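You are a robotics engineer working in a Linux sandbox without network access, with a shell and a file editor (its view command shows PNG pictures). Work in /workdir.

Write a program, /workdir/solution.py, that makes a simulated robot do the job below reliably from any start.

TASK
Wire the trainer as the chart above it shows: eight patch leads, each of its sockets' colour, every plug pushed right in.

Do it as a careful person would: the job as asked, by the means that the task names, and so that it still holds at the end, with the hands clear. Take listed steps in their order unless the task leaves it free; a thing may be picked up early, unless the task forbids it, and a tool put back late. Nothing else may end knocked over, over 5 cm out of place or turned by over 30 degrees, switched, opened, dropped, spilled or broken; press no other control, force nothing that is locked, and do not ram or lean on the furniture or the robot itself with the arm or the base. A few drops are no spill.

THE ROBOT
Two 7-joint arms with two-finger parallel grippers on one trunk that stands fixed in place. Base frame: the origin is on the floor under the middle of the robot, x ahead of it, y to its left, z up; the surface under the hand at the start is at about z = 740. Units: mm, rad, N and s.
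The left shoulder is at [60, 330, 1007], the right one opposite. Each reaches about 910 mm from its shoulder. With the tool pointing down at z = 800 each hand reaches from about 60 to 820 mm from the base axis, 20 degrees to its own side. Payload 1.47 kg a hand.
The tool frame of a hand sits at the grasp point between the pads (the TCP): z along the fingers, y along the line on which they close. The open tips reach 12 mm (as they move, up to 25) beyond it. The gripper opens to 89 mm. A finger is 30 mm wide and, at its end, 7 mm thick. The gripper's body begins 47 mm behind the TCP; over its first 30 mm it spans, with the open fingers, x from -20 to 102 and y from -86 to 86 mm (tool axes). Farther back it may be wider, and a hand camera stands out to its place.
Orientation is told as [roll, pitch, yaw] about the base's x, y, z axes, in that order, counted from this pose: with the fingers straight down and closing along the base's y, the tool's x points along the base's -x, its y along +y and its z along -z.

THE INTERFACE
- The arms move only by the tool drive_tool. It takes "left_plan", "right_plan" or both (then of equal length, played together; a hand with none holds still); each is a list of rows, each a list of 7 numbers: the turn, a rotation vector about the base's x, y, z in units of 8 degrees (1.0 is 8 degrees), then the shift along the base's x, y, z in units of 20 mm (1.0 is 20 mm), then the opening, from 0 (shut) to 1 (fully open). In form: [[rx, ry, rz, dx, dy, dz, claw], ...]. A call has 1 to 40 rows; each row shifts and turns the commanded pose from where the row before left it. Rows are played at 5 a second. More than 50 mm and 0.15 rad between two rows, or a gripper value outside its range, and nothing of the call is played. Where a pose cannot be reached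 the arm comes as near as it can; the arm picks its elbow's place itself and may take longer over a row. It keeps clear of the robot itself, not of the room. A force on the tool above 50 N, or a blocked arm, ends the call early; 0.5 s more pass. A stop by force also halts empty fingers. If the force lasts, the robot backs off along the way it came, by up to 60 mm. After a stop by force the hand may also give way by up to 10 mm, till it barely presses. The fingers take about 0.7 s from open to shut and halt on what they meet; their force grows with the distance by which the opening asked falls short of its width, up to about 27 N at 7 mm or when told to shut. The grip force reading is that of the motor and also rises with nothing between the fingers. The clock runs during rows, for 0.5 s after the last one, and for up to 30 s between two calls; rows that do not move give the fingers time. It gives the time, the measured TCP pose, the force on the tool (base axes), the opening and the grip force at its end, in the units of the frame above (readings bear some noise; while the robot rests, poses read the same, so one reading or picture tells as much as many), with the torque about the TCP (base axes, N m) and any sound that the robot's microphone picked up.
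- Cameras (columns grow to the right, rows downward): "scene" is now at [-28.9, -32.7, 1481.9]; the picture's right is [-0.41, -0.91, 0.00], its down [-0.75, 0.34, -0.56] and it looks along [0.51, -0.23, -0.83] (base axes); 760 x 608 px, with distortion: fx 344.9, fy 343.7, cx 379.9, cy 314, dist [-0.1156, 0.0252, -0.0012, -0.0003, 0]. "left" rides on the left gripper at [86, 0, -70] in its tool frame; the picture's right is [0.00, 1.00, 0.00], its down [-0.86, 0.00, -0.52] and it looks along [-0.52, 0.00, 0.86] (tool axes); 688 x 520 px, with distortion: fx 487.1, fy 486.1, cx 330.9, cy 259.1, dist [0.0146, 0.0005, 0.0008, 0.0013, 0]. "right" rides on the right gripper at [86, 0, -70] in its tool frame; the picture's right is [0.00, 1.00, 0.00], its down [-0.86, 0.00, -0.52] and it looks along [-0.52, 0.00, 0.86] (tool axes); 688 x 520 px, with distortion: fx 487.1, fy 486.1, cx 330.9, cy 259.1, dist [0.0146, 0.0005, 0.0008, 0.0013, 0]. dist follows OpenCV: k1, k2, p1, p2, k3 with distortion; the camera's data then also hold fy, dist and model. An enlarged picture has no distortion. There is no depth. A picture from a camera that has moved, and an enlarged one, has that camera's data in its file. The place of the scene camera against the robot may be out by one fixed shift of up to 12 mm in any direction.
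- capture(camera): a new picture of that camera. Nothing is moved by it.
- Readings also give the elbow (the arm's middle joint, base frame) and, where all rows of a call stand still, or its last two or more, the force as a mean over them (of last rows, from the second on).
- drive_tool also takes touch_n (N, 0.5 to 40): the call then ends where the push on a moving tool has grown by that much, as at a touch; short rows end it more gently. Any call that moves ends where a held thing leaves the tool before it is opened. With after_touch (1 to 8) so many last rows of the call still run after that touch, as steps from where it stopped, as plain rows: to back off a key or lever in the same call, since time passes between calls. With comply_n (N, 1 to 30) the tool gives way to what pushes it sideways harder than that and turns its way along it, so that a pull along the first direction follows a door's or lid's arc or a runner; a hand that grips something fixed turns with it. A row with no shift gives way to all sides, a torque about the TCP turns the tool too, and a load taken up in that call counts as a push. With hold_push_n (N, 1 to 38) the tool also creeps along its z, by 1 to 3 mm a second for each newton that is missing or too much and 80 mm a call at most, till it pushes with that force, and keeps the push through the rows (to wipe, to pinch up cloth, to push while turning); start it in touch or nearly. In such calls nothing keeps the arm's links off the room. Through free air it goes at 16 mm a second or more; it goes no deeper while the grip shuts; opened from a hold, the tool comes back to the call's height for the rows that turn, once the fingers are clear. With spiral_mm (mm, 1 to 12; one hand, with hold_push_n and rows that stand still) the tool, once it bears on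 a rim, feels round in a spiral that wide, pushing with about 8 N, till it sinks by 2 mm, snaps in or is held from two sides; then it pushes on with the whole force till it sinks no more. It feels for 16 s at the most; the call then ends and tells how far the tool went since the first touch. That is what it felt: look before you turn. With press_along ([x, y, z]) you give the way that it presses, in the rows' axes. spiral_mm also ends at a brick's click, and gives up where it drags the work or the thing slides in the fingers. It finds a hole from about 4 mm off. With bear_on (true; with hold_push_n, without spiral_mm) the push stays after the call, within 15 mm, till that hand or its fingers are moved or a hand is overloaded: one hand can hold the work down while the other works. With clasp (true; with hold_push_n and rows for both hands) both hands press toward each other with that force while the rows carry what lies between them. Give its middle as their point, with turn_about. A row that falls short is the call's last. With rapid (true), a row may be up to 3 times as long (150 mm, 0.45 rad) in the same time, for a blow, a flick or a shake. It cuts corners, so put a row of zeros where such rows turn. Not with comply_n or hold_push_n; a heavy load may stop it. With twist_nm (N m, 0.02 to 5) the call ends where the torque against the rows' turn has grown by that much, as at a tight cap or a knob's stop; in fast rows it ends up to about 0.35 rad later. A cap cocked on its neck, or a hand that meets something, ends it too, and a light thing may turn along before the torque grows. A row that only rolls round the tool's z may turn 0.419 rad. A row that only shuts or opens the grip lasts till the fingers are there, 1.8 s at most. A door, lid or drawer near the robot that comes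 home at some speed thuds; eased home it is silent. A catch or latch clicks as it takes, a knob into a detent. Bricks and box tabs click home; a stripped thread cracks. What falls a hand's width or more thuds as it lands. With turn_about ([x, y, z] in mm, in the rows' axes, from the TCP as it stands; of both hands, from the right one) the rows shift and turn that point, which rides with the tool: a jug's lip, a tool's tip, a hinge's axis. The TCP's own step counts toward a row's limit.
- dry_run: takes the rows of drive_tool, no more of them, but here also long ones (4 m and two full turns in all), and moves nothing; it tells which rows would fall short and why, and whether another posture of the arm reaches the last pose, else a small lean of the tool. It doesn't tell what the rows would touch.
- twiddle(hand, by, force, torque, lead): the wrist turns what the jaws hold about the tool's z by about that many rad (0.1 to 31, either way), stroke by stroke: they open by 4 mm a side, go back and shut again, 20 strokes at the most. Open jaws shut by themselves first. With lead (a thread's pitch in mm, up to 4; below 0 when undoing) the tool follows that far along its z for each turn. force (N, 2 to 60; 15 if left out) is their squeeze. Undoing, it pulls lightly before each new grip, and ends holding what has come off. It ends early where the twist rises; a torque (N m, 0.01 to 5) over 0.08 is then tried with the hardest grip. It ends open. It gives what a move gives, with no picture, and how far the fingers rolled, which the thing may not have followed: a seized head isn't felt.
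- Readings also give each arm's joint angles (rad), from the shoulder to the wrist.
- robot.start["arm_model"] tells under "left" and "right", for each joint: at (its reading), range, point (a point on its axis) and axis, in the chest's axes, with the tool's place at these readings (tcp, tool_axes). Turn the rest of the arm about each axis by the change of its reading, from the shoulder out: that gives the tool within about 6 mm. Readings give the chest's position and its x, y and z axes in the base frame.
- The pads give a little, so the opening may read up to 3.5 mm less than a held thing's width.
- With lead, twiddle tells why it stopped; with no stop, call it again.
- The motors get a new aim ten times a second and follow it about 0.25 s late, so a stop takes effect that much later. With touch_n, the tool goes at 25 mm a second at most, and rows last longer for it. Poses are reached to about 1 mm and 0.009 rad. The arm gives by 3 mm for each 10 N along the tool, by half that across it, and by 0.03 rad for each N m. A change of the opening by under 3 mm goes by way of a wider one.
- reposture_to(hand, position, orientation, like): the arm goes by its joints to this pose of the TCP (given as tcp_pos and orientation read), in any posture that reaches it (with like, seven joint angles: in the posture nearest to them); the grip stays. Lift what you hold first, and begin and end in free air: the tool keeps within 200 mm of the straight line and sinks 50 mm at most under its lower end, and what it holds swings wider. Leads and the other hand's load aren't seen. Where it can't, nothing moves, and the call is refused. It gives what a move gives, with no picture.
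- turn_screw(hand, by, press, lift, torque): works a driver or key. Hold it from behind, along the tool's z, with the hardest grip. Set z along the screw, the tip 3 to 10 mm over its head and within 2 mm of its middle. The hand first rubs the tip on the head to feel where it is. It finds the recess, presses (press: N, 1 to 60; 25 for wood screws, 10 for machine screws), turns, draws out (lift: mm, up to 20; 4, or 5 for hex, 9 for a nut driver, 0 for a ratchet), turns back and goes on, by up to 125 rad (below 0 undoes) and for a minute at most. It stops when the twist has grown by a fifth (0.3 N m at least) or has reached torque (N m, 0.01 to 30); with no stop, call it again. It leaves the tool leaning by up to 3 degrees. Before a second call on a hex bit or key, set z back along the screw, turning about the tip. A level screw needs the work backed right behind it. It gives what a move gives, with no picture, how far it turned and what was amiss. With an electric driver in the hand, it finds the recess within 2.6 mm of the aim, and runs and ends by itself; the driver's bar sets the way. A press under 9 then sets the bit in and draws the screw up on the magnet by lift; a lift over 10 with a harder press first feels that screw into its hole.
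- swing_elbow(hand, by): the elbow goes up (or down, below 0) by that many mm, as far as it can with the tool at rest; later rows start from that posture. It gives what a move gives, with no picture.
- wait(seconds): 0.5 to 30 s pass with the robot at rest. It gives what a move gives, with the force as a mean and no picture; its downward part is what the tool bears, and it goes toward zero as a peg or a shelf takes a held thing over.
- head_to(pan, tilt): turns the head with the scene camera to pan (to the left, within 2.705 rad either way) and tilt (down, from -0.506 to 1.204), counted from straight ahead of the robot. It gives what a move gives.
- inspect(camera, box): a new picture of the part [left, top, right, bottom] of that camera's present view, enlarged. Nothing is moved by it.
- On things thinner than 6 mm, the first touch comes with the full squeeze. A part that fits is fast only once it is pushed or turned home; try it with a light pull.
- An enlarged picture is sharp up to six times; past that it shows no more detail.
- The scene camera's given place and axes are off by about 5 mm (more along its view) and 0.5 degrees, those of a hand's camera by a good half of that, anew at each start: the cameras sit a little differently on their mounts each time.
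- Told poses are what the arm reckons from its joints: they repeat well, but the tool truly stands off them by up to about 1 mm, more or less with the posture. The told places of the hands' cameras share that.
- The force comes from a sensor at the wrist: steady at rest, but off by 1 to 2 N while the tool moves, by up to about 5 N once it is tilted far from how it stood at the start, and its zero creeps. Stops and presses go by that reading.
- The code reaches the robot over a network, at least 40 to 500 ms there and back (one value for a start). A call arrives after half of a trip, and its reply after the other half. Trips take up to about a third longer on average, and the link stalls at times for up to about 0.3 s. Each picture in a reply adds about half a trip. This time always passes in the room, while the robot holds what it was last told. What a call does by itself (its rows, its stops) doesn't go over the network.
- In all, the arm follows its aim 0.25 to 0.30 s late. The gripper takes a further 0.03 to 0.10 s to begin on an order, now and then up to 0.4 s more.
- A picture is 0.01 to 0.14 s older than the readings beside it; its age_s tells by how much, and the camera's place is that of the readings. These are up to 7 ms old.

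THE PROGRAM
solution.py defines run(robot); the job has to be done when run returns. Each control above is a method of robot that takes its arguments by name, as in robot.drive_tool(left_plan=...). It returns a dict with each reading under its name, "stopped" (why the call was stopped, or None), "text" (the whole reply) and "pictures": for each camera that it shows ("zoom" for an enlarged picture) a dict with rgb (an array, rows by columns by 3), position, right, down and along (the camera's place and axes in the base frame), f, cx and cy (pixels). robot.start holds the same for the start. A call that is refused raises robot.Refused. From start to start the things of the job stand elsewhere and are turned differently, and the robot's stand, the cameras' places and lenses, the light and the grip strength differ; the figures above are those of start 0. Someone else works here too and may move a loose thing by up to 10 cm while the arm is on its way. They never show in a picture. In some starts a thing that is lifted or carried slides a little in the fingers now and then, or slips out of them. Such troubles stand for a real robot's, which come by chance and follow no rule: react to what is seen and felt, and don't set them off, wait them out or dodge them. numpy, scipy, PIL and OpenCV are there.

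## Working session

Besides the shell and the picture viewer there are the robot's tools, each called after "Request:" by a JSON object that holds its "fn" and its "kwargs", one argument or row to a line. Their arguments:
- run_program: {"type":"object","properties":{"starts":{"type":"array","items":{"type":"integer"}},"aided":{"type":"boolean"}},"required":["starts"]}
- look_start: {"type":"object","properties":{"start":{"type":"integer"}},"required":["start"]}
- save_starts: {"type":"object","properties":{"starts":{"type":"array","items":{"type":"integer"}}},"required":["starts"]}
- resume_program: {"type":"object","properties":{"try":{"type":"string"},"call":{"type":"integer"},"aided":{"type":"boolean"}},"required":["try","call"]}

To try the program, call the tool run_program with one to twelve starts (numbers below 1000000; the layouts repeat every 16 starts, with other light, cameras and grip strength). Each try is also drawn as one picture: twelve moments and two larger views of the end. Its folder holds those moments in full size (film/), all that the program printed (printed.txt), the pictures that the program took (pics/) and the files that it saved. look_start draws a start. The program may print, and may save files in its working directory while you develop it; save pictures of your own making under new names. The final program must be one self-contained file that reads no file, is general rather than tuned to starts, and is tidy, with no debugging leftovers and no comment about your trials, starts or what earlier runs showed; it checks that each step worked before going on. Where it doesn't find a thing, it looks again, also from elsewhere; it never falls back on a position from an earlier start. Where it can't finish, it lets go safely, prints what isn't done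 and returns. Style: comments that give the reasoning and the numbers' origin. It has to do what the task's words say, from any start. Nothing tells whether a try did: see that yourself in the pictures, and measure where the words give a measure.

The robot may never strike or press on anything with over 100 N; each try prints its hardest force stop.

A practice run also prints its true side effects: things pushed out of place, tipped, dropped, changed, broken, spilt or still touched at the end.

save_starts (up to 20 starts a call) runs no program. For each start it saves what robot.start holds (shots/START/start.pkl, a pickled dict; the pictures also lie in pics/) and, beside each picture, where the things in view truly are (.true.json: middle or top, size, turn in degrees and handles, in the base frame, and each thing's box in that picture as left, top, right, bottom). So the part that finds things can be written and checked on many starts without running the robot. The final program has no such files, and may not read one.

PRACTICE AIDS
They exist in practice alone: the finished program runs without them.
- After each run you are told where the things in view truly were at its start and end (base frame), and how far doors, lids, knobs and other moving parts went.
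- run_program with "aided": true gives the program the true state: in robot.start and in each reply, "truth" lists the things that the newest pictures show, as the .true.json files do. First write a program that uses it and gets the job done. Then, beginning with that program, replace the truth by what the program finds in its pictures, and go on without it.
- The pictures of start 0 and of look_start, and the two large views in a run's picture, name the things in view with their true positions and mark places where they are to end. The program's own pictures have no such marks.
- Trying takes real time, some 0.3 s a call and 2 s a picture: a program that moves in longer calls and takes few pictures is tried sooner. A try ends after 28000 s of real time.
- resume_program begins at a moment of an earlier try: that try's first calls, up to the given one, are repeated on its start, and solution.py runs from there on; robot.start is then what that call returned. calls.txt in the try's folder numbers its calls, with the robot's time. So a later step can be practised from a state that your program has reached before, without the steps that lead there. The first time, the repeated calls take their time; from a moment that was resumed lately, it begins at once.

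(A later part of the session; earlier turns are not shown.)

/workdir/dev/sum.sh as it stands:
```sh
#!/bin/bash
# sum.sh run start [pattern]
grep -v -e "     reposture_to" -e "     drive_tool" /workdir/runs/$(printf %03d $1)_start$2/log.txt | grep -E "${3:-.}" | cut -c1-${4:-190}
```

```bash
cd /workdir && cat dev/lg.sh dev/pv.py; dev/lg.sh 20 49 340 400 200
```

```text
#!/bin/bash
# lg.sh run start from to
awk -v a=$3 -v b=$4 '{n=substr($1,2)+0; if ($1 ~ /^\[[0-9]+$/ && n>=a && n<=b) print}' /workdir/runs/$(printf %03d $1)_start$2/log.txt | sed -e 's/\["[a-z]* joints allow[^"]*",\? \?\]\?//' -e 's/  */ /g' | cut -c1-${5:-210}
# pv.py cols width run:start:call ... -> tmp/a.png
exec(open('/workdir/dev/off.py').read())
c,w=int(sys.argv[1]),int(sys.argv[2]); ims=[]
for a in sys.argv[3:]:
    r,s,n=map(int,a.split(':'))
    fs=sorted(glob.glob(f'/workdir/runs/{r:03d}_start{s}/c*.pkl')); ns=[int(f[-8:-4]) for f in fs]; n=max(k for k in ns if k<=n)
    v,pose,b,st=load(r,n,s); im=v.rgb[...,::-1].copy()
    if pose is not None: im=im[::-1,::-1].copy()
    h=int(w*520/688); k=min(w/im.shape[1],h/im.shape[0]); im=cv2.resize(im,None,fx=k,fy=k,interpolation=cv2.INTER_AREA)
    o=np.zeros((h,w,3),np.uint8); o[:im.shape[0],:im.shape[1]]=im[:h,:w]; cv2.putText(o,f'{r}:{s}:{n}',(4,14),0,0.5,(0,0,255),1); ims.append(o)
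while len(ims)%c: ims.append(ims[0]*0)
cv2.imwrite('/workdir/tmp/a.png',np.vstack([np.hstack(ims[i:i+c]) for i in range(0,len(ims),c)]))
[340 666s 1177r] shot
[340 666s 1177r] === lead 6 15 None
[340 666s 1177r] way in 15 left (np.float64(5.3), 15)
[340 666s 1177r] way in 15 right (np.float64(0.0), -80)
[340 666s 1177r] way in 6 left (np.float64(0.4), 33)
[340 666s 1177r] way in 6 right (np.float64(0.1), -33)
[341 666s 1179r] reposture_to right 2.3s 2.8r [ 417. -282.1 1075.8] F [-0.4 -0.1 0.4] w 25.8 q [-1.28 0.93 2.05 1.82 -0.6 1.97 -2.3 ] 
[342 669s 1181r] drive_tool right 1.7s 1.8r [ 416.3 -282.1 1075.5] F [-0.3 0.3 0.4] w 88.7 q [-1.28 0.93 2.05 1.81 -0.6 1.98 -2.3 ] 
[344 670s 1185r] drive_tool right 1.6s 1.4r [ 416.3 -282.1 1075.5] F [-0.4 0.6 0. ] w 26.5 q [-1.28 0.93 2.05 1.81 -0.6 1.98 -2.3 ] 
[344 672s 1185r] survey [ -40. -290.] y(-175,-71) 0.94 c83/0 g(96,-255) 0.97 c0/0 g(128,-275) 0.97 c0/0 g(-153,-129) 0.90 c0/0
[345 672s 1187r] reposture_to right 2.0s 2.6r [ 371.8 -129.2 989.6] F [0.2 0.3 0.6] w 26.5 q [-0.97 0.88 1.85 2. -0.51 1.67 -2.04] 
[346 674s 1189r] drive_tool right 1.5s 1.6r [ 371.6 -129.7 989.4] F [-0.2 -0.1 0.1] w 88.7 q [-0.98 0.88 1.86 2.01 -0.51 1.66 -2.04] 
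[348 676s 1192r] drive_tool right 1.8s 1.8r [ 371.6 -129.7 989.4] F [-0.1 0.1 0.2] w 25.5 q [-0.98 0.88 1.86 2.01 -0.51 1.66 -2.04] 
[348 677s 1193r] survey [-130. -138.] y(-177,-72) 0.91 c85/0 g(-154,-128) 0.86 c0/3 g(-66,-59) 0.47 c0/0
[348 677s 1193r] free plug doubts [12] [[300.0]]
[348 677s 1193r] free plug 12 [-154.96 -128.61 6.5 ] [ 0.09 -1. 0. ] expected [-165.61 -196.16 6.5 ] [ 0.01 -1. 0. ]
[349 677s 1195r] reposture_to right 2.1s 2.8r [ 240.7 -130.4 1051.3] F [-0.2 0. 0.1] w 25.5 q [-0.99 1.19 2.44 2.34 -0.65 1.82 -1.49] 
[350 680s 1197r] drive_tool right 1.5s 1.6r [ 241. -130.1 1051.1] F [-0.1 0.1 0.3] w 88.4 q [-0.99 1.19 2.44 2.33 -0.65 1.82 -1.49] 
[352 681s 1202r] drive_tool right 1.5s 1.5r [ 241. -130.1 1051.1] F [-0.2 0.2 0.3] w 26.5 q [-0.99 1.19 2.44 2.33 -0.65 1.82 -1.49] 
[352 682s 1202r] survey [-130. -138.] y(-176,-72) 0.97 c102/0 g(-154,-129) 0.94 c0/0 g(96,-256) 0.96 c0/0 g(129,-276) 0.96 c0/0
[352 682s 1202r] free plug doubts [12] [[300.0, 300.0, 300.0]]
[352 682s 1202r] free plug 12 [-154.64 -129.26 6.5 ] [ 0.08 -1. 0. ] expected [-165.61 -196.16 6.5 ] [ 0.01 -1. 0. ]
[353 682s 1205r] reposture_to right 3.0s 3.5r [ 371.7 77. 1107.6] F [0. 0.2 0.6] w 26.5 q [ 0.04 0.9 1.62 1.08 -0.59 2. -1.76] 
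[354 686s 1207r] drive_tool right 1.5s 1.6r [ 371.4 76.9 1107.7] F [ 0. -0.3 0.4] w 88.7 q [ 0.04 0.9 1.62 1.08 -0.59 2. -1.76] 
[356 687s 1211r] drive_tool right 1.5s 1.4r [ 371.4 76.9 1107.7] F [-0.1 -0.3 0.4] w 25.5 q [ 0.04 0.9 1.62 1.08 -0.59 2. -1.76] 
[356 688s 1212r] survey [-110. 69.] r(-214,151) 0.96 c0/0 r(-176,147) 0.96 c0/0 y(-212,222) 0.94 c0/0 y(-176,-74) 0.90 c83/0 y(-174,228) 0.84 c34/0 g(-154,-129) 0.96 c0/8
[356 688s 1212r] free plug doubts [12] [[300.0]]
[356 688s 1212r] free plug 12 [-155. -129.25 6.5 ] [ 0.08 -1. 0. ] expected [-165.61 -196.16 6.5 ] [ 0.01 -1. 0. ]
[357 688s 1216r] reposture_to right 2.5s 4.6r [ 370.7 -103.4 1107.5] F [-0.5 -0.3 0.5] w 25.5 q [-0.72 0.92 1.98 1.63 -0.49 1.98 -1.87] 
[358 691s 1217r] drive_tool right 1.5s 1.5r [ 370.9 -103.4 1107.5] F [ 0. -0.3 0.4] w 88.7 q [-0.72 0.92 1.97 1.62 -0.49 1.99 -1.87] 
[360 692s 1223r] drive_tool right 2.0s 2.5r [ 370.9 -103.4 1107.5] F [-0.4 -0.2 0.4] w 25.5 q [-0.72 0.92 1.97 1.62 -0.49 1.99 -1.87] 
[360 694s 1224r] survey [-110. -111.] r(-212,149) 0.91 c0/0 r(-175,145) 0.93 c0/0 y(-176,-74) 0.94 c83/0 g(97,-255) 0.94 c0/0 g(-153,-129) 0.97 c0/7 g(131,-274) 0.75 c0/0
[360 694s 1224r] free plug doubts [12] [[300.0, 300.0, 300.0]]
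[360 694s 1224r] free plug 12 [ 97.53 -255.97 6.5 ] [0.54 0.84 0. ] expected [-165.61 -196.16 6.5 ] [ 0.01 -1. 0. ]
[360 694s 1225r] lay [-153.86 -129.63 6.5 ] 3.4 [-165. -349. 6.5] [-0. -1. 0.] heading [ 1. -0. 0.]
[360 694s 1225r] take right green [-153.86 -129.63 6.5 ] [ 0.08 -1. 0. ] Grip(slant=60.0, twist=0, behind=19.0, opening=26.0) (0.0, 0.0) 3.8950980450171104
[361 694s 1236r] reposture_to right 4.6s 12.7r [346.2 -48. 854.3] F [ 2.5 -0.1 0.8] w 25.8 q [-0.23 1.24 1.64 1.98 -1.18 2.02 0.11] 
[362 699s 1241r] close look [([-2.3, 1.5], np.float64(0.71))]
[363 699s 1255r] drive_tool right 3.3s 15.7r [347.1 -86.4 844.9] F [1.8 0.5 0.9] w 25.8 q [-0.36 1.26 1.66 2.1 -1.2 2. 0.11] 
[364 702s 1265r] drive_tool right 2.0s 10.1r [349.2 -85.9 824.1] F [3.6 1.5 2.3] w 26.5 q [-0.35 1.26 1.61 2.11 -1.24 1.97 0.11] stopped in row 7 (right hand): TOUCH 
[364 704s 1265r] SETBACK the fingers came down on something
[365 704s 1268r] shot
[365 704s 1268r] === lead 6 15 None
[365 704s 1268r] way in 15 left (np.float64(5.3), 15)
[365 704s 1268r] way in 15 right (np.float64(0.0), -80)
[365 704s 1269r] way in 6 left (np.float64(0.4), 33)
[365 704s 1269r] way in 6 right (np.float64(0.1), -33)
[366 704s 1281r] reposture_to right 3.9s 13.0r [ 370.1 -163. 931.1] F [ 16.1 13.8 -15. ] w 29.9 q [-0.85 1.09 1.84 2.11 -0.84 1.86 -1.4 ] 
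[367 708s 1285r] reposture_to right 1.3s 3.8r [ 387.6 -186.2 955.8] F [-1.2 0.8 -0.1] w 33.3 q [-0.96 1.06 1.89 2.08 -0.8 1.84 -1.6 ] stopped (right hand): the force on the tool passed its limit at 59
[367 710s 1285r] SETBACK the right arm was stopped: stopped (right hand): the force on the tool passed its limit at 59 N (the readings are from after the stop); the commanded pose is now the measured 
[368 710s 1288r] shot
[369 710s 1294r] reposture_to right 2.6s 5.1r [ 466.8 47.8 1115.5] F [-0.1 -0.5 0.3] w 33.3 q [ 0.04 0.88 1.61 0.98 -0.88 2. -1.96] ['stops so far: 1, the hardest at 59 N']
[370 712s 1295r] drive_tool right 1.6s 1.4r [ 466.5 47.8 1115.6] F [-0.3 -0.2 0.5] w 88.7 q [ 0.03 0.88 1.61 0.98 -0.88 2. -1.96] 'stops so far: 1, the hardest at 59 N']
[372 714s 1299r] drive_tool right 1.5s 1.5r [ 466.5 47.8 1115.6] F [-0.3 0. 0.5] w 25.5 q [ 0.03 0.88 1.61 0.98 -0.88 2. -1.96] 'stops so far: 1, the hardest at 59 N']
[372 715s 1299r] sockets 3:0.86 5:0.83 11:0.93 12:0.90 13:0.96 14:0.00
[373 715s 1301r] reposture_to right 1.6s 2.0r [ 466.2 -32.1 1115.1] F [-0.2 0.2 0.6] w 25.5 q [-0.36 0.82 1.74 1.3 -0.75 1.92 -2. ] ['stops so far: 1, the hardest at 59 N']
[374 717s 1302r] drive_tool right 1.5s 1.5r [ 466.5 -32.5 1115.2] F [-0.3 -0.1 0.5] w 88.7 q [-0.36 0.82 1.73 1.3 -0.75 1.93 -2. ] 'stops so far: 1, the hardest at 59 N']
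[376 718s 1306r] drive_tool right 1.7s 1.8r [ 466.5 -32.5 1115.2] F [-0.4 0. 0.4] w 26.5 q [-0.36 0.82 1.73 1.3 -0.75 1.93 -2. ] 'stops so far: 1, the hardest at 59 N']
[376 720s 1306r] sockets 14:0.33
[376 720s 1306r] === lead 5 14 5
[377 720s 1308r] reposture_to right 2.1s 2.0r [ 389.6 -230.1 989.6] F [-0.3 -0.4 0.6] w 26.5 q [-1.15 1.12 1.96 2.03 -0.67 1.87 -2.08] ['stops so far: 1, the hardest at 59 N']
[378 722s 1309r] drive_tool right 1.3s 1.2r [ 389.8 -229.9 989.6] F [ 0. -0.3 0.5] w 88.7 q [-1.15 1.11 1.96 2.03 -0.67 1.88 -2.08] 'stops so far: 1, the hardest at 59 N']
[380 724s 1313r] drive_tool right 1.8s 1.3r [ 389.8 -229.9 989.5] F [ 0.2 -0.3 0.8] w 25.5 q [-1.15 1.11 1.96 2.03 -0.67 1.88 -2.08] 'stops so far: 1, the hardest at 59 N']
[380 725s 1313r] survey [-112. -238.] y(-175,-71) 0.82 c78/0 g(-154,-128) 0.80 c0/2 g(-171,-213) 0.88 c0/0 g(96,-253) 0.68 c0/0
[380 725s 1313r] free plug doubts [12, 14] [[300.0, 101.0, 300.0], [300.0, 195.0, 300.0]]
[380 725s 1313r] free plug 12 [-171.31 -213.24 6.5 ] [-0.65 -0.76 0. ] expected [-165.61 -196.16 6.5 ] [ 0.01 -1. 0. ]
[380 725s 1313r] free plug 14 [-154.64 -128.64 6.5 ] [ 0.08 -1. 0. ] expected [-167.62 -325.43 6.5 ] [-0.13 -0.99 0. ]
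[381 725s 1316r] reposture_to right 2.1s 3.5r [ 259.5 -230.2 1051.8] F [-0.2 0. 0.6] w 25.5 q [-1.5 1.23 2.56 2.43 -0.55 1.84 -1.88] ['stops so far: 1, the hardest at 59 N']
[382 727s 1318r] drive_tool right 1.3s 1.2r [ 259.4 -230.1 1051.8] F [ 0. -0.3 0.4] w 88.4 q [-1.5 1.23 2.56 2.43 -0.55 1.84 -1.88] 'stops so far: 1, the hardest at 59 N']
[384 729s 1322r] drive_tool right 2.0s 1.8r [ 259.4 -230.1 1051.8] F [-0.1 -0.2 0.5] w 25.8 q [-1.5 1.23 2.56 2.43 -0.55 1.84 -1.88] 'stops so far: 1, the hardest at 59 N']
[384 731s 1323r] survey [-112. -238.] y(-175,-71) 0.85 c69/0 g(-154,-128) 0.90 c0/0 g(96,-255) 0.97 c0/0 g(129,-276) 0.97 c0/0 g(-171,-213) 0.93 c0/0
[384 731s 1323r] free plug doubts [12, 14] [[300.0, 300.0, 300.0, 78.0], [300.0, 300.0, 300.0, 190.0]]
[384 731s 1323r] free plug 12 [-171.14 -213.25 6.5 ] [-0.65 -0.76 0. ] expected [-171.31 -213.24 6.5 ] [-0.65 -0.76 0. ]
[384 731s 1323r] free plug 14 [ 96.91 -255.77 6.5 ] [0.54 0.84 0. ] expected [-167.62 -325.43 6.5 ] [-0.13 -0.99 0. ]
[385 731s 1326r] reposture_to right 3.1s 3.7r [ 371. 35.5 1107.5] F [-0.4 0.1 0.1] w 25.8 q [-0.16 0.92 1.75 1.26 -0.59 1.99 -1.74] ['stops so far: 1, the hardest at 59 N']
[386 734s 1327r] drive_tool right 1.3s 1.2r [ 371.1 35.2 1107.5] F [-0.1 -0.2 0.3] w 88.7 q [-0.16 0.92 1.75 1.26 -0.59 1.99 -1.74] 'stops so far: 1, the hardest at 59 N']
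[388 735s 1330r] drive_tool right 1.8s 1.3r [ 371.1 35.2 1107.5] F [-0.4 0.1 0.2] w 25.5 q [-0.16 0.92 1.75 1.26 -0.59 1.99 -1.74] 'stops so far: 1, the hardest at 59 N']
[388 737s 1331r] survey [-110. 27.] r(-176,147) 0.95 c0/0 r(-213,150) 0.94 c0/0 y(-211,222) 0.95 c0/0 y(-176,-71) 0.96 c74/0 y(-174,229) 0.76 c33/0 g(-171,-214) 0.97 c0/0 g(-154,-129) 0.97 c0/0
[388 737s 1331r] free plug doubts [12, 14] [[74.0, 300.0], [114.0, 300.0]]
[388 737s 1331r] free plug 12 [-171.9 -214.14 6.5 ] [-0.64 -0.77 0. ] expected [-171.14 -213.25 6.5 ] [-0.65 -0.76 0. ]
[388 737s 1331r] free plug 14 [-154.92 -129.42 6.5 ] [ 0.08 -1. 0. ] expected [-167.62 -325.43 6.5 ] [-0.13 -0.99 0. ]
[389 737s 1334r] reposture_to right 2.7s 3.7r [ 371.3 -145. 1107.7] F [0. 0.1 0.2] w 25.5 q [-0.9 0.88 2.02 1.7 -0.45 1.98 -1.97] ['stops so far: 1, the hardest at 59 N']
[390 740s 1336r] drive_tool right 1.5s 1.7r [ 371.1 -145. 1107.8] F [-0.3 0.1 0.1] w 88.7 q [-0.9 0.88 2.02 1.7 -0.45 1.99 -1.97] 'stops so far: 1, the hardest at 59 N']
[392 741s 1339r] drive_tool right 1.5s 1.2r [ 371.1 -145. 1107.8] F [-0.3 0.3 0.4] w 26.5 q [-0.9 0.88 2.02 1.7 -0.45 1.99 -1.97] 'stops so far: 1, the hardest at 59 N']
[392 743s 1340r] survey [-110. -153.] r(-176,139) 0.56 c0/0 y(-175,-71) 0.96 c71/0 g(130,-275) 0.95 c0/0 g(97,-255) 0.95 c0/0 g(-170,-214) 0.95 c0/0 g(-153,-129) 0.96 c0/0
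[392 743s 1340r] free plug doubts [12, 14] [[300.0, 300.0, 76.0, 300.0], [300.0, 300.0, 116.0, 300.0]]
[392 743s 1340r] free plug 12 [-170.76 -214.23 6.5 ] [-0.64 -0.77 0. ] expected [-171.9 -214.14 6.5 ] [-0.64 -0.77 0. ]
[392 743s 1340r] free plug 14 [ 97.74 -255.6 6.5 ] [0.53 0.85 0. ] expected [-167.62 -325.43 6.5 ] [-0.13 -0.99 0. ]
[392 743s 1340r] way in 14 left (np.float64(9.4), 47)
[392 743s 1340r] way in 14 right (np.float64(0.1), -80)
[393 743s 1343r] reposture_to right 2.4s 3.9r [ 346.8 -54.8 1075.3] F [0. 0.2 0.6] w 26.5 q [-0.73 0.81 1.94 1.77 -0.47 1.78 -1.86] ['stops so far: 1, the hardest at 59 N']
[394 745s 1345r] drive_tool right 1.3s 1.9r [ 347. -55.3 1075.3] F [ 0.1 -0.1 0.2] w 88.7 q [-0.73 0.81 1.94 1.78 -0.47 1.77 -1.85] 'stops so far: 1, the hardest at 59 N']
[396 746s 1350r] drive_tool right 1.8s 2.5r [ 347. -55.3 1075.3] F [-0.1 -0.1 0.5] w 25.5 q [-0.73 0.81 1.94 1.78 -0.47 1.77 -1.85] 'stops so far: 1, the hardest at 59 N']
[396 748s 1350r] survey [-110. -63.] r(-176,146) 0.88 c0/0 r(-213,150) 0.88 c0/0 y(-175,-71) 0.94 c80/0 g(-171,-213) 0.97 c0/0 g(-154,-129) 0.95 c0/0
[396 748s 1350r] SETBACK the free green plug couldn't be taken as it lay
[397 748s 1354r] shot
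[397 748s 1354r] === lead 5 14 5
[398 748s 1355r] reposture_to right 2.5s 1.5r [ 390.3 -230.2 989.1] F [-0.5 0.3 0.5] w 25.5 q [-1.17 1.09 1.94 2.03 -0.65 1.85 -2.11] ['stops so far: 1, the hardest at 59 N']
[399 751s 1357r] drive_tool right 1.3s 2.2r [ 390.2 -230.3 989.3] F [-0.5 -0.1 0.6] w 88.7 q [-1.17 1.09 1.95 2.03 -0.65 1.85 -2.1 ] 'stops so far: 1, the hardest at 59 N']
```

```bash
cd /workdir && ls runs/020_start49 | head -5; ls runs/020_start49 | grep -v pkl | head -50 | tr '\n' ' '; python dev/pv.py 3 560 20:49:343 20:49:347 20:49:351 20:49:362 20:49:371 20:49:383
```

```text
c0001.pkl
c0002.pkl
c0006.pkl
c0010.pkl
c0011.pkl
calls.txt err.txt film film.png log.txt pics printed.txt solution.py 
```

View /workdir/tmp/a.png

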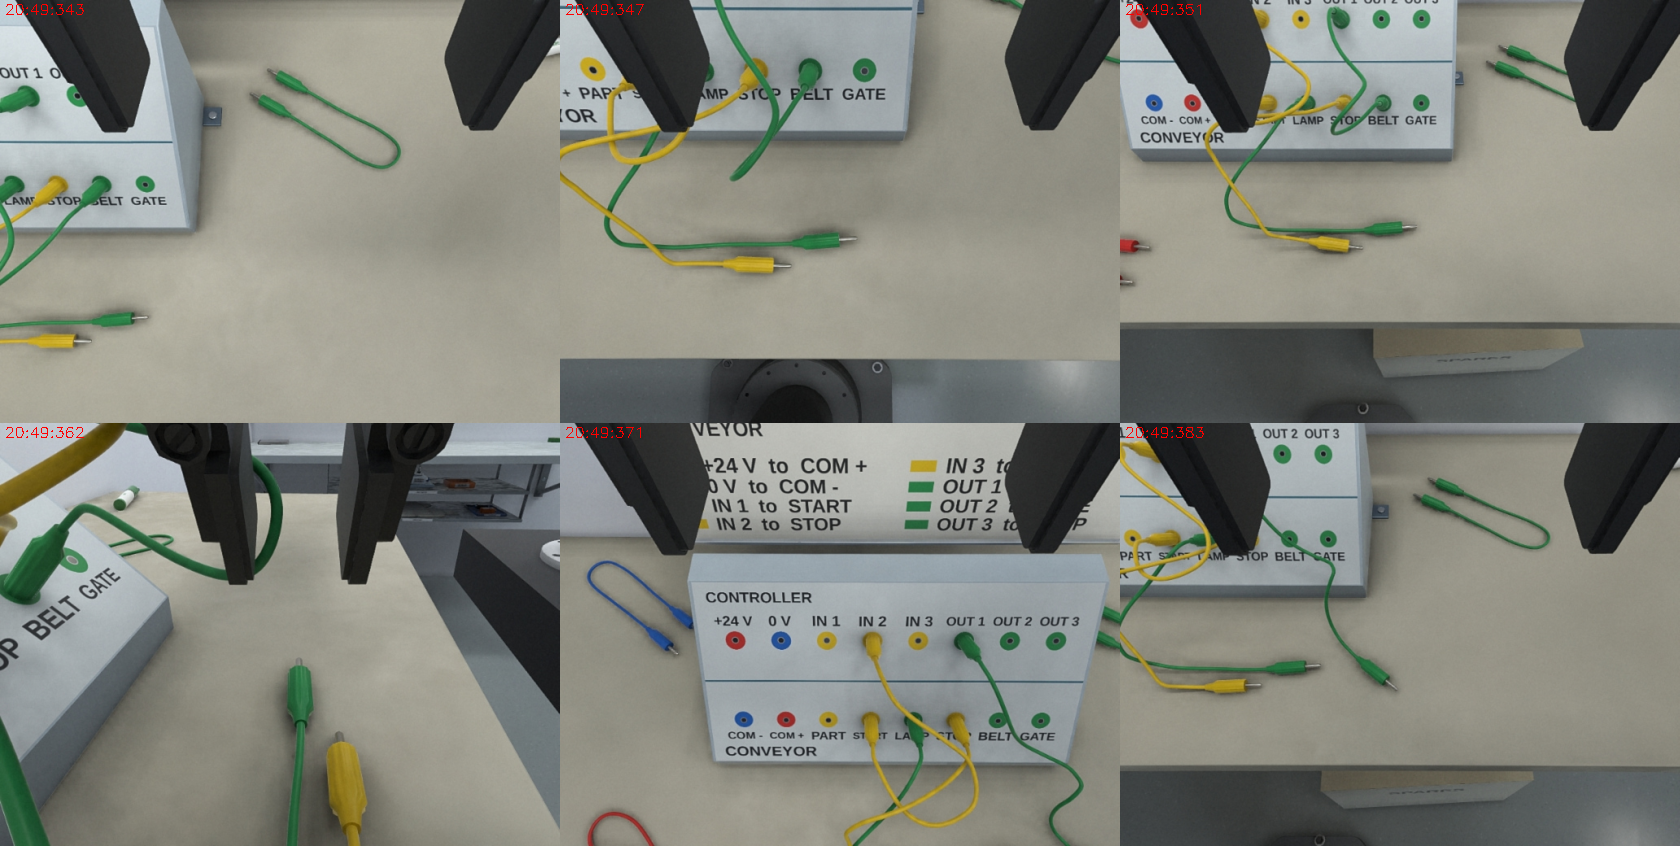

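```bash
cd /workdir && dev/sum.sh 20 49 "===|free plug|lay |survey" 170 | head -75
```

```text
[15 28s 42r] survey [-80 230] r(-180,151) 0.95 c0/0 r(-217,155) 0.95 c0/0 y(-11,210) 0.95 c0/0 y(-215,227) 0.90 c0/0 y(-178,233) 0.89 c31/0 y(-48,204) 0.95 c0/0 b(98,241)
[15 28s 42r] === lead 2 11 None
[19 34s 50r] survey [-40. 290.] r(-179,151) 0.94 c0/0 r(-217,155) 0.93 c0/0 y(-10,210) 0.96 c0/0 y(-215,226) 0.93 c0/0 y(-178,232) 0.89 c31/0 y(-48,204) 0.96 c0/0 b(98,24
[19 34s 65r] lay [-48.05 204.25   6.5 ] 8.1 [-175.87 -179.57    6.5 ] [-0.26 -0.97  0.  ] heading [-0. -1.  0.]
[53 120s 192r] survey [-137. -113.] y(-158,-129) 0.89 c0/0 g(-89,-202) 0.84 c0/0 g(-126,-201) 0.88 c0/0 g(-170,-287) 0.85 c0/0 g(-208,-294) 0.84 c0/0
[53 120s 192r] free plug doubts [11] [[134.0]]
[53 120s 192r] free plug 11 [-158.33 -129.42    6.5 ] [ 0.12 -0.99  0.  ] expected [-175.87 -179.57    6.5 ] [-0.26 -0.97  0.  ]
[55 120s 195r] === lead 7 12 None
[59 127s 202r] survey [ -40. -290.] y(-7,-264) 0.94 c0/0 y(-157,-130) 0.90 c0/0 y(-45,-265) 0.94 c0/0 g(128,-275) 0.97 c0/0 g(-88,-202) 0.95 c0/0 g(-126,-202) 0.97 c0/0 g
[59 127s 203r] lay [-126.02 -202.04    6.5 ] 5.8 [-195.  -223.     6.5] [-0. -1.  0.] heading [0.71 0.71 0.  ]
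[91 195s 322r] survey [-150. -156.] y(-45,-262) 0.80 c0/0 y(-157,-130) 0.49 c73/0 y(-7,-297) 0.69 c0/0 g(-165,-196) 0.95 c0/0 g(-208,-294) 0.84 c0/0 g(-171,-287) 0.85 c0/
[91 195s 322r] free plug doubts [12] [[115.0, 300.0, 300.0]]
[91 195s 322r] free plug 12 [-165.61 -196.16    6.5 ] [ 0.01 -1.    0.  ] expected [-195.  -223.     6.5] [-0. -1.  0.]
[92 195s 324r] === lead 3 13 None
[96 201s 331r] survey [ -40. -290.] y(-6,-264) 0.95 c0/0 y(-44,-265) 0.94 c0/0 y(-155,-130) 0.68 c64/0 g(129,-275) 0.97 c0/0 g(96,-255) 0.97 c0/0 g(-163,-196) 0.93 c0/0 g
[96 201s 332r] lay [ -44.68 -265.18    6.5 ] 8.5 [-195.  -235.     6.5] [-0. -1.  0.] heading [0.71 0.71 0.  ]
[125 263s 437r] === lead 3 13 13
[130 270s 445r] survey [-150. -178.] y(-176,-197) 0.94 c257/391 y(-155,-129) 0.68 c185/0 y(-171,-26) 0.42 c57/0 g(-208,-294) 0.79 c0/0 g(-162,-195) 0.94 c249/404 g(-171,-
[130 270s 445r] free plug doubts [11, 13] [[146.0, 105.0], [118.0, 215.0]]
[130 270s 445r] free plug 11 [-155.85 -129.03    6.5 ] [ 0.08 -1.    0.  ] expected [-158.33 -129.42    6.5 ] [ 0.12 -0.99  0.  ]
[130 270s 445r] free plug 13 [-176.22 -197.16    6.5 ] [ 0. -1.  0.] expected [-195.  -235.     6.5] [-0. -1.  0.]
[134 276s 454r] survey [-103. -130.] r(-177,135) 0.47 c0/0 y(-175,-197) 0.96 c255/397 y(-155,-130) 0.72 c184/0 y(-172,-23) 0.44 c30/0 g(-208,-295) 0.90 c0/0 g(96,-255) 0.
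[145 300s 497r] === lead 3 13 13
[151 310s 508r] survey [-170. -128.] y(-209,-129) 0.90 c0/0 y(-180,-205) 0.93 c262/395 g(-162,-204) 0.90 c238/383 g(-208,-294) 0.84 c0/0 g(-171,-287) 0.85 c0/0
[151 310s 508r] free plug doubts [11, 13] [[133.0, 300.0], [45.0, 71.0]]
[151 310s 508r] free plug 11 [-209.17 -129.19    6.5 ] [-0.42 -0.91  0.  ] expected [-155.85 -129.03    6.5 ] [ 0.08 -1.    0.  ]
[151 310s 508r] free plug 13 [-180.25 -205.69    6.5 ] [-0.17 -0.99  0.  ] expected [-225.  -160.     6.5] [-0. -1.  0.]
[155 316s 515r] survey [-105. -134.] y(-179,-206) 0.95 c264/396 y(-208,-129) 0.93 c0/0 g(-161,-204) 0.97 c234/373 g(97,-255) 0.95 c0/0 g(-208,-295) 0.88 c0/0 g(129,-275) 
[166 348s 572r] === lead 3 13 13
[170 355s 581r] survey [-170.  -15.] r(-214,151) 0.82 c0/0 r(-177,147) 0.81 c0/0 y(-228,-123) 0.90 c149/257 y(-209,-117) 0.90 c61/150 g(-155,-128) 0.93 c0/0
[170 355s 581r] free plug doubts [11, 13] [[30.0, 22.0], [143.0, 137.0]]
[170 355s 581r] free plug 11 [-209.94 -117.4     6.5 ] [-0.36 -0.93  0.  ] expected [-209.17 -129.19    6.5 ] [-0.42 -0.91  0.  ]
[170 355s 581r] free plug 13 [-228.49 -123.99    6.5 ] [-0.15 -0.99  0.  ] expected [-225.     9.     6.5] [0. 1. 0.]
[174 360s 589r] survey [-110.  -93.] r(-214,150) 0.88 c0/0 r(-176,146) 0.86 c0/0 y(-228,-124) 0.95 c147/256 y(-210,-118) 0.93 c64/153 g(-208,-294) 0.90 c0/0 g(-171,-288) 
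[180 374s 607r] === lead 3 13 13
[184 381s 616r] survey [-172. -104.] y(-209,-117) 0.91 c61/145 y(-228,-124) 0.89 c142/251 g(-171,-287) 0.86 c0/0 g(-155,-128) 0.93 c0/0 g(-208,-294) 0.78 c0/0
[184 381s 616r] free plug doubts [11, 13] [[79.0, 101.0], [28.0, 12.0]]
[184 381s 616r] free plug 11 [-209.8  -117.72    6.5 ] [-0.37 -0.93  0.  ] expected [-209.94 -117.4     6.5 ] [-0.36 -0.93  0.  ]
[184 381s 616r] free plug 13 [-228.23 -124.12    6.5 ] [-0.15 -0.99  0.  ] expected [-228.49 -123.99    6.5 ] [-0.15 -0.99  0.  ]
[188 387s 625r] survey [-110.  -94.] r(-176,146) 0.86 c0/0 r(-213,150) 0.89 c0/0 y(-209,-118) 0.94 c60/146 y(-227,-124) 0.93 c144/253 g(-208,-294) 0.91 c0/0 g(-155,-128) 
[194 398s 638r] === lead 3 13 13
[198 403s 645r] survey [-172. -104.] y(-209,-117) 0.89 c56/137 y(-228,-124) 0.90 c134/241 g(-171,-287) 0.84 c0/0 g(-155,-128) 0.94 c0/0 g(-209,-290) 0.75 c0/0
[198 403s 645r] free plug doubts [11, 13] [[82.0, 99.0], [31.0, 10.0]]
[198 403s 645r] free plug 11 [-209.3  -117.68    6.5 ] [-0.37 -0.93  0.  ] expected [-209.8  -117.72    6.5 ] [-0.37 -0.93  0.  ]
[198 403s 645r] free plug 13 [-228.08 -124.01    6.5 ] [-0.15 -0.99  0.  ] expected [-228.23 -124.12    6.5 ] [-0.15 -0.99  0.  ]
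[202 408s 653r] survey [-110.  -94.] r(-175,146) 0.88 c0/0 r(-213,150) 0.88 c0/0 y(-208,-118) 0.93 c56/137 y(-227,-124) 0.95 c135/244 g(-208,-294) 0.89 c0/0 g(-170,-288) 
[215 441s 715r] === lead 3 13 13
[221 451s 728r] survey [-154. -124.] y(-178,-143) 0.93 c202/256 y(-215,-112) 0.90 c0/0 g(-208,-294) 0.86 c0/0 g(-170,-287) 0.88 c0/0 g(-154,-128) 0.90 c158/230
[221 451s 728r] free plug doubts [11, 13] [[118.0, 88.0], [33.0, 54.0]]
[221 451s 728r] free plug 11 [-215.32 -112.61    6.5 ] [-0.1 -1.   0. ] expected [-209.3  -117.68    6.5 ] [-0.37 -0.93  0.  ]
[221 451s 728r] free plug 13 [-178.4  -143.27    6.5 ] [-0.19 -0.98  0.  ] expected [-201.   -154.37    6.5 ] [-0.5  -0.87  0.  ]
[235 479s 791r] === lead 3 13 13
[239 486s 800r] survey [-120. -178.] y(-147,-229) 0.93 c0/0 y(-213,-111) 0.86 c0/0 g(-208,-294) 0.76 c0/0 g(-154,-128) 0.86 c100/0 g(-170,-287) 0.80 c0/0
[239 486s 800r] free plug doubts [11, 13] [[300.0, 85.0], [84.0, 223.0]]
[239 486s 800r] free plug 11 [-213.98 -111.71    6.5 ] [-0.13 -0.99  0.  ] expected [-215.32 -112.61    6.5 ] [-0.1 -1.   0. ]
[239 486s 800r] free plug 13 [-147.2  -229.22    6.5 ] [-0.16 -0.99  0.  ] expected [-150.  -235.     6.5] [-0. -1.  0.]
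[263 526s 896r] === lead 5 14 None
[267 532s 904r] survey [ -40. -290.] y(-175,-71) 0.94 c85/0 g(128,-275) 0.97 c0/0 g(96,-254) 0.97 c0/0 g(-170,-286) 0.93 c0/0 g(-207,-293) 0.91 c0/0 g(-153,-129) 0.90 c0/
[271 537s 912r] survey [-130. -138.] y(-176,-72) 0.93 c86/0 g(-208,-294) 0.82 c0/0 g(-154,-128) 0.88 c0/3 g(-171,-287) 0.82 c0/0
[271 537s 912r] free plug doubts [12] [[300.0, 300.0, 300.0]]
[271 537s 912r] free plug 12 [-208.44 -294.14    6.5 ] [-0.17  0.99  0.  ] expected [-165.61 -196.16    6.5 ] [ 0.01 -1.    0.  ]
[275 542s 921r] survey [-130. -138.] y(-176,-71) 0.97 c98/0 g(-208,-294) 0.89 c0/0 g(-154,-128) 0.94 c0/0 g(-171,-287) 0.88 c0/0 g(96,-255) 0.97 c0/0 g(129,-275) 0.96 c0/
[275 542s 921r] free plug doubts [12] [[300.0, 300.0, 300.0, 300.0, 300.0]]
[275 542s 921r] free plug 12 [-208.68 -294.22    6.5 ] [-0.17  0.98  0.  ] expected [-165.61 -196.16    6.5 ] [ 0.01 -1.    0.  ]
[279 549s 932r] survey [-110.   69.] r(-176,147) 0.96 c0/0 r(-213,151) 0.96 c0/0 y(-174,229) 0.85 c33/0 y(-211,223) 0.91 c0/0 y(-176,-74) 0.93 c79/0 y(-76,-11) 0.41 c76/0
[279 549s 932r] free plug doubts [12] [[300.0]]
[279 549s 932r] free plug 12 [-154.39 -129.09    6.5 ] [ 0.09 -1.    0.  ] expected [-165.61 -196.16    6.5 ] [ 0.01 -1.    0.  ]
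[283 555s 941r] survey [-110. -111.] r(-176,145) 0.93 c0/0 r(-213,149) 0.91 c0/0 y(-176,-74) 0.94 c83/0 g(96,-255) 0.93 c0/0 g(-208,-295) 0.93 c0/0 g(-170,-289) 0.94 c0/0
[283 555s 941r] free plug doubts [12] [[300.0, 300.0, 300.0, 300.0, 300.0]]
[283 555s 941r] free plug 12 [  96.79 -255.31    6.5 ] [0.53 0.85 0.  ] expected [-165.61 -196.16    6.5 ] [ 0.01 -1.    0.  ]
[283 555s 942r] lay [-170.14 -286.82    6.5 ] 1.9 [-150.  -307.     6.5] [-0. -1.  0.] heading [0.71 0.71 0.  ]
[311 616s 1074r] === lead 5 14 14
[316 626s 1091r] survey [-120. -240.] y(-176,-71) 0.90 c83/0 g(-167,-325) 0.88 c0/0 g(-154,-128) 0.82 c0/0
[316 626s 1091r] free plug doubts [12, 14] [[300.0, 300.0], [38.0, 300.0]]
[316 626s 1091r] free plug 12 [-154.76 -128.13    6.5 ] [ 0.09 -1.    0.  ] expected [-165.61 -196.16    6.5 ] [ 0.01 -1.    0.  ]
```

```bash
cd /workdir && cat src/45_plugs.py
```

```text
class Plug:
    """A plug: its colour, the middle of its body's front face and the way its pin points."""

    def __init__(self, colour, face, pin, outline=1.0):
        self.colour, self.face, self.pin = colour, np.array(face, float), unit(pin)
        self.outline = outline      # share of its outline that the picture showed clearly
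        self.around = None          # maps of the cords and the other plugs that lie beside it

    def at(self, behind):
        return self.face - np.multiply.outer(behind, self.pin)

    def matches(self, other, within=12.0):
        """Whether two sightings are of the same plug. Neighbours lie at least 13 mm apart."""
        return (self.colour == other.colour and self.pin @ other.pin > 0.9
                and np.linalg.norm(self.at(15) - other.at(15)) < within)

    def turned(self, degrees, behind):
        """The plug swung round on the bench, about a point of its axis."""
        pin = turn(UP, degrees) @ self.pin
        return Plug(self.colour, self.at(behind) + behind * pin, pin)

    def rims(self):
        """Points on the rims of body and cone; the plug's outline is their hull."""
        t = np.linspace(0, 2 * np.pi, 20, endpoint=False)[:, None]
        side = unit(np.cross(self.pin, [0.01, 0.02, 1]))
        ring = np.cos(t) * side + np.sin(t) * np.cross(side, self.pin)
        return np.vstack([self.at(0) + BODY_R * ring, self.at(BODY_LEN) + BODY_R * ring,
                          self.at(PLUG_LEN) + TAIL_R * ring])


def seated_plug(bench, socket, colour=None):
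    return Plug(colour, bench.point(SOCKETS[socket]), bench.way(-FACE_N))


def coloured(view, plug, colours):
    """The share of a plug's body that has one of these colours in a picture. Its front half is left
    out, since a socket's ring would show there."""
    side = unit(np.cross(plug.pin, plug.face - view.eye))
    points = plug.at(np.arange(18.0, BODY_LEN, 2))[:, None] + np.arange(-4, 5, 2)[:, None] * side
    return view.sample(np.max([view.colours()[c] for c in colours], axis=0), points).mean()


def fit_plug(view, place, x, spread, reaches=(3.5, 2.0, 1.5)):
    """Fit the outline of the plug place(x) to its colour's edges. x is held to its first value
    within `spread`; `reaches` (mm) is how far edges are sought in each round. Returns x and the plug."""
    first = x = np.array(x, float)
    plug = place(x)
    chance = view.colours()[plug.colour]
    scale = view.K[0, 0] / ((plug.at(15) - view.eye) @ view.axes[:, 2])      # pixels to the mm
    for reach in reaches:
        uv = view.project(place(x).rims())
        hull = cv2.convexHull(uv.astype(np.float32), returnPoints=False)[:, 0]
        sides = uv[np.roll(hull, -1)] - uv[hull]
        ends = np.r_[0, np.cumsum(np.linalg.norm(sides, axis=1))]
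        along = (np.arange(80) + 0.5) / 80 * ends[-1]
        k = np.searchsorted(ends, along) - 1
        share = ((along - ends[k]) / (ends[k + 1] - ends[k]))[:, None]

        def outline(x):
            uv = view.project(place(x).rims())
            return uv[hull[k]] * (1 - share) + uv[np.roll(hull, -1)[k]] * share

        spots = outline(x)
        normal = unit(sides[k][:, ::-1] * [1, -1])
        normal *= np.sign(((spots - spots.mean(0)) * normal).sum(1))[:, None]
        t = np.linspace(-1, 1, 29) * max(reach * scale, 3.0)
        profile = cv2.remap(chance, *(spots[:, None] + t[:, None] * normal[:, None]).astype(np.float32)
                            .transpose(2, 0, 1), cv2.INTER_LINEAR)
        # Only stretches with the colour inside and none outside count: the cord, or another
        # plug of the same colour, spoils the rest.
        clean = (profile[:, :3].min(1) > 0.55) & (profile[:, -3:].max(1) < 0.35)
        edge = t[0] + (t[1] - t[0]) * (np.clip(2 * profile - 0.5, 0, 1).sum(1) - 0.5)
        found = spots + edge[:, None] * normal

        def misfit(v):
            # The last unknown widens the outline all round, as blur does to a patch of colour.
            off = (((outline(v[:-1]) - found) * normal).sum(1) + v[-1]) / max(0.4 * scale, 0.7)
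            return np.r_[off * clean, (v[:-1] - first) / spread, v[-1] / 0.5]

        fit = least_squares(misfit, np.r_[x, 0], loss="soft_l1", max_nfev=12)
        x = fit.x[:-1]
    plug = place(x)
    plug.outline = (clean & (np.abs(fit.fun[:80]) < 2)).mean()
    return x, plug


def hull_mask(view, solids):
    """The pixels covered by convex solids, each given by its corners."""
    mask = np.zeros(view.rgb.shape[:2], np.uint8)
    for corners in solids:
        corners = corners[(corners - view.eye) @ view.axes[:, 2] > 5]
        if len(corners) > 2:
            cv2.fillConvexPoly(mask, cv2.convexHull(view.project(corners).astype(np.int32)), 1)
    return mask


def hidden_mask(view, bench, plugged):
    """Where a picture doesn't show the bench top: trainer, plugs in it, chart and own fingers."""
    profile = [(BOX_FRONT, 0), (BOX_FRONT, 23), (68, BOX_TOP), (BOX_BACK, BOX_TOP), (BOX_BACK, 0)]
    solids = [bench.point([(x, y, z) for x, z in profile for y in np.linspace(-BOX_SIDE, BOX_SIDE, 9)]),
              bench.point([CHART_FOOT + u * CHART_UP + [0, y, 0] for u in np.linspace(0, 330, 9)
                           for y in np.linspace(-CHART_SIDE, CHART_SIDE, 9)])]
    solids += [seated_plug(bench, s).rims() for s in plugged]
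    return hull_mask(view, solids + view.fingers)


class Flat:
    """A picture laid out flat on a plane at some height over the bench, in squares of 1 mm."""

    ANGLES = np.radians(np.arange(0, 360, 7.5))
    MARGIN = 45

    def __init__(self, view, bench, plugged, height):
        x, y = np.meshgrid(np.arange(BENCH_FRONT - 40, BENCH_BACK, 1.0), np.arange(-650, 650, 1.0), indexing="ij")
        self.points = bench.point(np.stack([x, y, np.full_like(x, height)], -1))
        self.uv = view.project(self.points).astype(np.float32)
        self.free = 1 - hidden_mask(view, bench, plugged)

    def of(self, image):
        return cv2.remap(image * self.free, self.uv[..., 0], self.uv[..., 1], cv2.INTER_LINEAR)

    def match(self, flat, cells, parts):
        """Score a pattern at these cells, for each of the ANGLES. Its parts are (points, weight), with
        points given as mm behind the cell and mm to the side."""
        points = np.array([p for part, _ in parts for p in part], float)
        weights = np.concatenate([[w / len(part)] * len(part) for part, w in parts])
        ways = np.column_stack([np.cos(self.ANGLES), np.sin(self.ANGLES)])[:, None]
        offsets = np.rint(-points[:, :1] * ways + points[:, 1:] * ways[..., ::-1] * [-1, 1]).astype(int) + self.MARGIN
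        flat = np.pad(flat, self.MARGIN)
        return np.array([flat[cells[:, :1] + o[:, 0], cells[:, 1:] + o[:, 1]] @ weights for o in offsets])


def lying_plugs(view, bench, plugged, colours=COLOURS):
    """The plugs that lie on the bench in a picture."""
    plane, plugs = Flat(view, bench, plugged, BODY_R), []
    # A plug seen from above, from the middle of its body: body and cone, and round about it.
    # What differs between its two ends tells which way it points.
    body = [(a, s) for a in range(-14, 15, 4) for s in (-4, 0, 4)]
    rear = [(a, s) for a in (18, 21) for s in (-2, 2)] + [(a, 0) for a in (24, 27, 30)]
    beside = [(a, s) for a in range(-13, 15, 5) for s in (-11, 11)]
    bare = [(-22, s) for s in (-4, 0, 4)] + [(-25, 0), (-28, 0)] + [(a, s) for a in (25, 29) for s in (-7, 7)]
    for colour in colours:
        flat = plane.of(view.colours()[colour])
        thick = cv2.blur(flat, (7, 7)) > 0.7        # a cord alone is too thin for this
        cells = np.argwhere(thick[::2, ::2]) * 2
        if not 0 < len(cells) < 20000:
            continue
        score = plane.match(flat, cells, ((body, 0.7), (rear, 0.3), (beside, -0.3), (bare, -0.3)))
        best, taken = score.max(0), []
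        for k in np.argsort(-best):
            if best[k] < 0.6:
                break
            middle = plane.points[tuple(cells[k])]
            if any(np.linalg.norm(p.at(np.arange(-4, 44, 3.0)) - middle, axis=1).min() < 9.5 for p in taken):
                continue

            def place(v):
                pin = bench.way([np.cos(v[2]), np.sin(v[2]), 0])
                return Plug(colour, middle + [v[0], v[1], 0] + pin * BODY_LEN / 2, pin)

            taken.append(fit_plug(view, place, [0, 0, plane.ANGLES[score[:, k].argmax()]], [3, 3, 0.15])[1])
        # One that hangs over the edge may look much like one that lies beyond it.
        plugs += [p for p in taken if p.outline > 0.4 and bench.local(p.at(BODY_LEN))[0] > BENCH_FRONT]
    return plugs


def bare_cords(view, bench, plugged, colour, near):
    """Straight stretches of cord with room for a finger on each side, the nearest to a point first.
    Each is given as a plug whose face is the stretch's middle."""
    plane, found = Flat(view, bench, plugged, CORD_R), []
    own, every = plane.of(view.colours()[colour]), plane.of(np.max(list(view.colours().values()), axis=0))
    x, y, _ = np.moveaxis(bench.local(plane.points), -1, 0)
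    # The loops of finished leads hang over the bench up to 70 mm from the trainer.
    cells = np.argwhere((own > 0.5) & (x > BENCH_FRONT + 8) & ((x < BOX_FRONT - 70) | (np.abs(y) > BOX_SIDE + 25))
                        & (np.linalg.norm(plane.points - near, axis=2) < 220))
    if not len(cells):
        return found
    line = plane.match(own, cells, [([(a, 0) for a in range(-12, 13, 2)], 1.0)])
    sides = plane.match(every, cells, [([(a, side * s) for a in range(-16, 17, 4) for s in (6, 9, 12, 15, 18)
                                         for side in (-1, 1)], 1.0)])
    score = np.where(line > 0.5, line - 8 * sides, -np.inf)
    points = plane.points[tuple(cells.T)]
    for k in np.argsort(np.linalg.norm(points - near, axis=1) / 60 - score.max(0)):
        if score[:, k].max() > 0 and all(np.linalg.norm(points[k] - p.face) > 20 for p in found):
            angle = plane.ANGLES[score[:, k].argmax()]
            found.append(Plug(colour, points[k], bench.way([np.cos(angle), np.sin(angle), 0])))
    return found


def surroundings(view, plug, others):
    """Two maps in squares of 1 mm, with a lying plug's face in the middle: of everything that the
    picture shows of leads beside it, and of what among that stands as high as a plug."""
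    own = cv2.dilate(hull_mask(view, [plug.rims()]), np.ones((3, 3), np.uint8),
                     iterations=int(np.ceil(1.5 * view.K[0, 0] / np.linalg.norm(plug.face - view.eye))))
    other = np.max([chance * (1 - own) if colour == plug.colour else chance
                    for colour, chance in view.colours().items()], axis=0)
    steps = np.arange(-AROUND, AROUND + 1.0)
    points = plug.at(steps)[:, None] + steps[:, None] * np.cross(UP, plug.pin)
    leads = view.sample(other, points - 2 * UP)
    # Even two cords side by side are under 7 mm wide. Pins have no colour, and are added.
    high = cv2.morphologyEx((leads > 0.5).astype(np.uint8), cv2.MORPH_OPEN, cv2.getStructuringElement(cv2.MORPH_ELLIPSE, (7, 7)))
    for pin in (p.at(np.arange(-PIN_LEN, 0, 2)) for p in others if p is not plug):
        high |= np.linalg.norm(points[:, :, None] - pin, axis=3).min(2) < 2.5
    return leads, high


def tied_to(view, plug, others):
    """For each of the other plugs, whether its colour runs on to it from a plug in the picture."""
    if not others:
        return []
    # Grown by about 4 mm, a cord is still in one piece where another one crosses it.
    grow = int(4 * view.K[0, 0] / np.linalg.norm(plug.face - view.eye)) * 2 + 1
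    parts = ndimage.label(cv2.dilate((view.colours()[plug.colour] > 0.4).astype(np.uint8), np.ones((grow, grow))))[0]
    labels = [set(parts[hull_mask(view, [p.rims()]) > 0]) - {0} for p in [plug] + others]
    return [int(bool(labels[0] & own)) for own in labels[1:]]


def gripped_plug(view, pose, likely):
    """How a plug sits in the fingers (tool axes), or None if it can't be made out. `likely` gives
    its place along its own axis, which the camera can't tell, as it sees the plug nearly end-on.

    Two arcs show on the hand's side: the rim of the body's face, as the first sharp edge beyond the
    body, and the end of the tail, which is lighter than the cone below it."""
    back, side = np.cross(likely.pin, [0, 1, 0]), np.array([0, 1.0, 0])
    image = cv2.GaussianBlur(view.rgb.astype(np.float32), (0, 0), 0.8)
    shifts, asides, t = np.arange(-10, 10, 0.1), np.arange(-6, 6.1, 0.25), np.linspace(-0.9, 0.9, 15)[:, None]

    def arcs(behind, radius, asides):
        points = (likely.at(behind) + radius * (np.cos(t) * back + np.sin(t) * side)
                  + shifts[:, None, None, None] * back + asides[:, None, None] * side)
        return view.sample(image, pose[0] + points.reshape(len(shifts), -1, 3) @ pose[1].T).reshape(points.shape)

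    def step(values, reach):
        return np.roll(values, -reach, 0) - np.roll(values, reach, 0)

    rims = np.percentile(np.linalg.norm(step(arcs(0, BODY_R, asides), 4), axis=3), 35, axis=2)[5:-5]
    # The plug is seldom more than 3 mm off its usual place; an edge further off is more often a shadow.
    rims *= np.exp(-(asides / 8) ** 2)
    rim = rims.max(1)
    likelier = rim * np.exp(-(shifts[5:-5] / 5) ** 2)
    peaks = np.flatnonzero((rim == ndimage.maximum_filter1d(rim, 15)) & (likelier > max(18, 0.3 * likelier.max())))
    if not len(peaks):
        return None
    front, aside = shifts[5 + peaks[0]], asides[rims[peaks[0]].argmax()]
    # Now and then the pads hold it askew, turned about their hold 27 mm behind its face.
    aside *= abs(aside) > 1.1
    tail_aside = aside * (1 - PLUG_LEN / 27)
    light = np.log(arcs(PLUG_LEN, TAIL_R, tail_aside + asides[np.abs(asides) < 1.6]).max(3) + 10).mean(2)
    # Taking off the broad change leaves the sharp one, without the shading of the cone.
    end = (step(light, 9) / 3 - step(light, 3))[10:-10].max(1)
    end *= np.exp(-((shifts[10:-10] + 0.5 * front) / 7) ** 2)
    rear = shifts[10 + end.argmax()] if end.max() > 0.02 else 0.0
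    DEV["grip"] = front, asides[rims[peaks[0]].argmax()], rear, rim[peaks[0]]  # DEV
    DEV_log("gripped", "front %.1f (%.0f) rear %.1f (%.3f) aside %.1f" % (front, rim[peaks[0]], rear, end.max(), aside))  # DEV
    face = likely.face + front * back + aside * side
    return Plug(likely.colour, face, face - likely.at(PLUG_LEN) - rear * back - tail_aside * side)


def plug_at_hand(view, likely):
    """A lying plug that is between the fingers or near them, about where `likely` is. None if it can't be
    made out. It is seen from behind and in their shadow, so its edges are poor; instead each way it may lie
    is scored by the colour at points just inside its outline, less that at points just outside."""
    def ring(behind, radius, angles):
        return [(behind - 20, radius * np.sin(a), radius * np.cos(a)) for a in np.radians(angles)]

    inside = ring(5, 4, (-60, 0, 60)) + ring(15, 5, (-90, 90)) + ring(29, 5.2, (-110, -90, 90, 110)) + ring(36, 3.2, (-120, -90, 90, 120))
    outside = ring(0, 8, (-60, 0, 60)) + ring(15, 8, (-90, 90)) + ring(31, 7.2, (-140, -120, 120, 140)) + ring(38, 5, (-130, -110, 110, 130))
    tries = np.array(list(itertools.product(range(-40, 31, 2), range(-10, 11), range(-24, 25, 6))))      # ahead, aside, degrees
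    across, chance = np.cross(UP, likely.pin), colour_maps(view.rgb, 0.02)[likely.colour]
    pins = Rotation.from_euler("z", tries[:, 2:], degrees=True).apply(likely.pin)
    middles = likely.at(20 - tries[:, 0]) + tries[:, 1:2] * across
    frames = np.stack([-pins, np.cross(UP, pins), np.broadcast_to(UP, pins.shape)], 1)
    within, without = (view.sample(chance, middles[:, None] + np.array(points) @ frames).mean(1) for points in (inside, outside))
    score = within - without - np.abs(tries) @ [0.002, 0.004, 0.002]
    ahead, aside, degrees = np.average(tries, 0, np.exp((score - score.max()) / 0.02))
    DEV["score"] = score.max(), (ahead, aside, degrees)  # DEV
    DEV_log("at hand %.1f %.1f %.0f score %.2f" % (ahead, aside, degrees, score.max()))  # DEV
    found = Plug(likely.colour, likely.at(-ahead) + aside * across, likely.pin).turned(degrees, 20)
    found.outline = score.max()
    return found if found.outline > 0.55 else None
```

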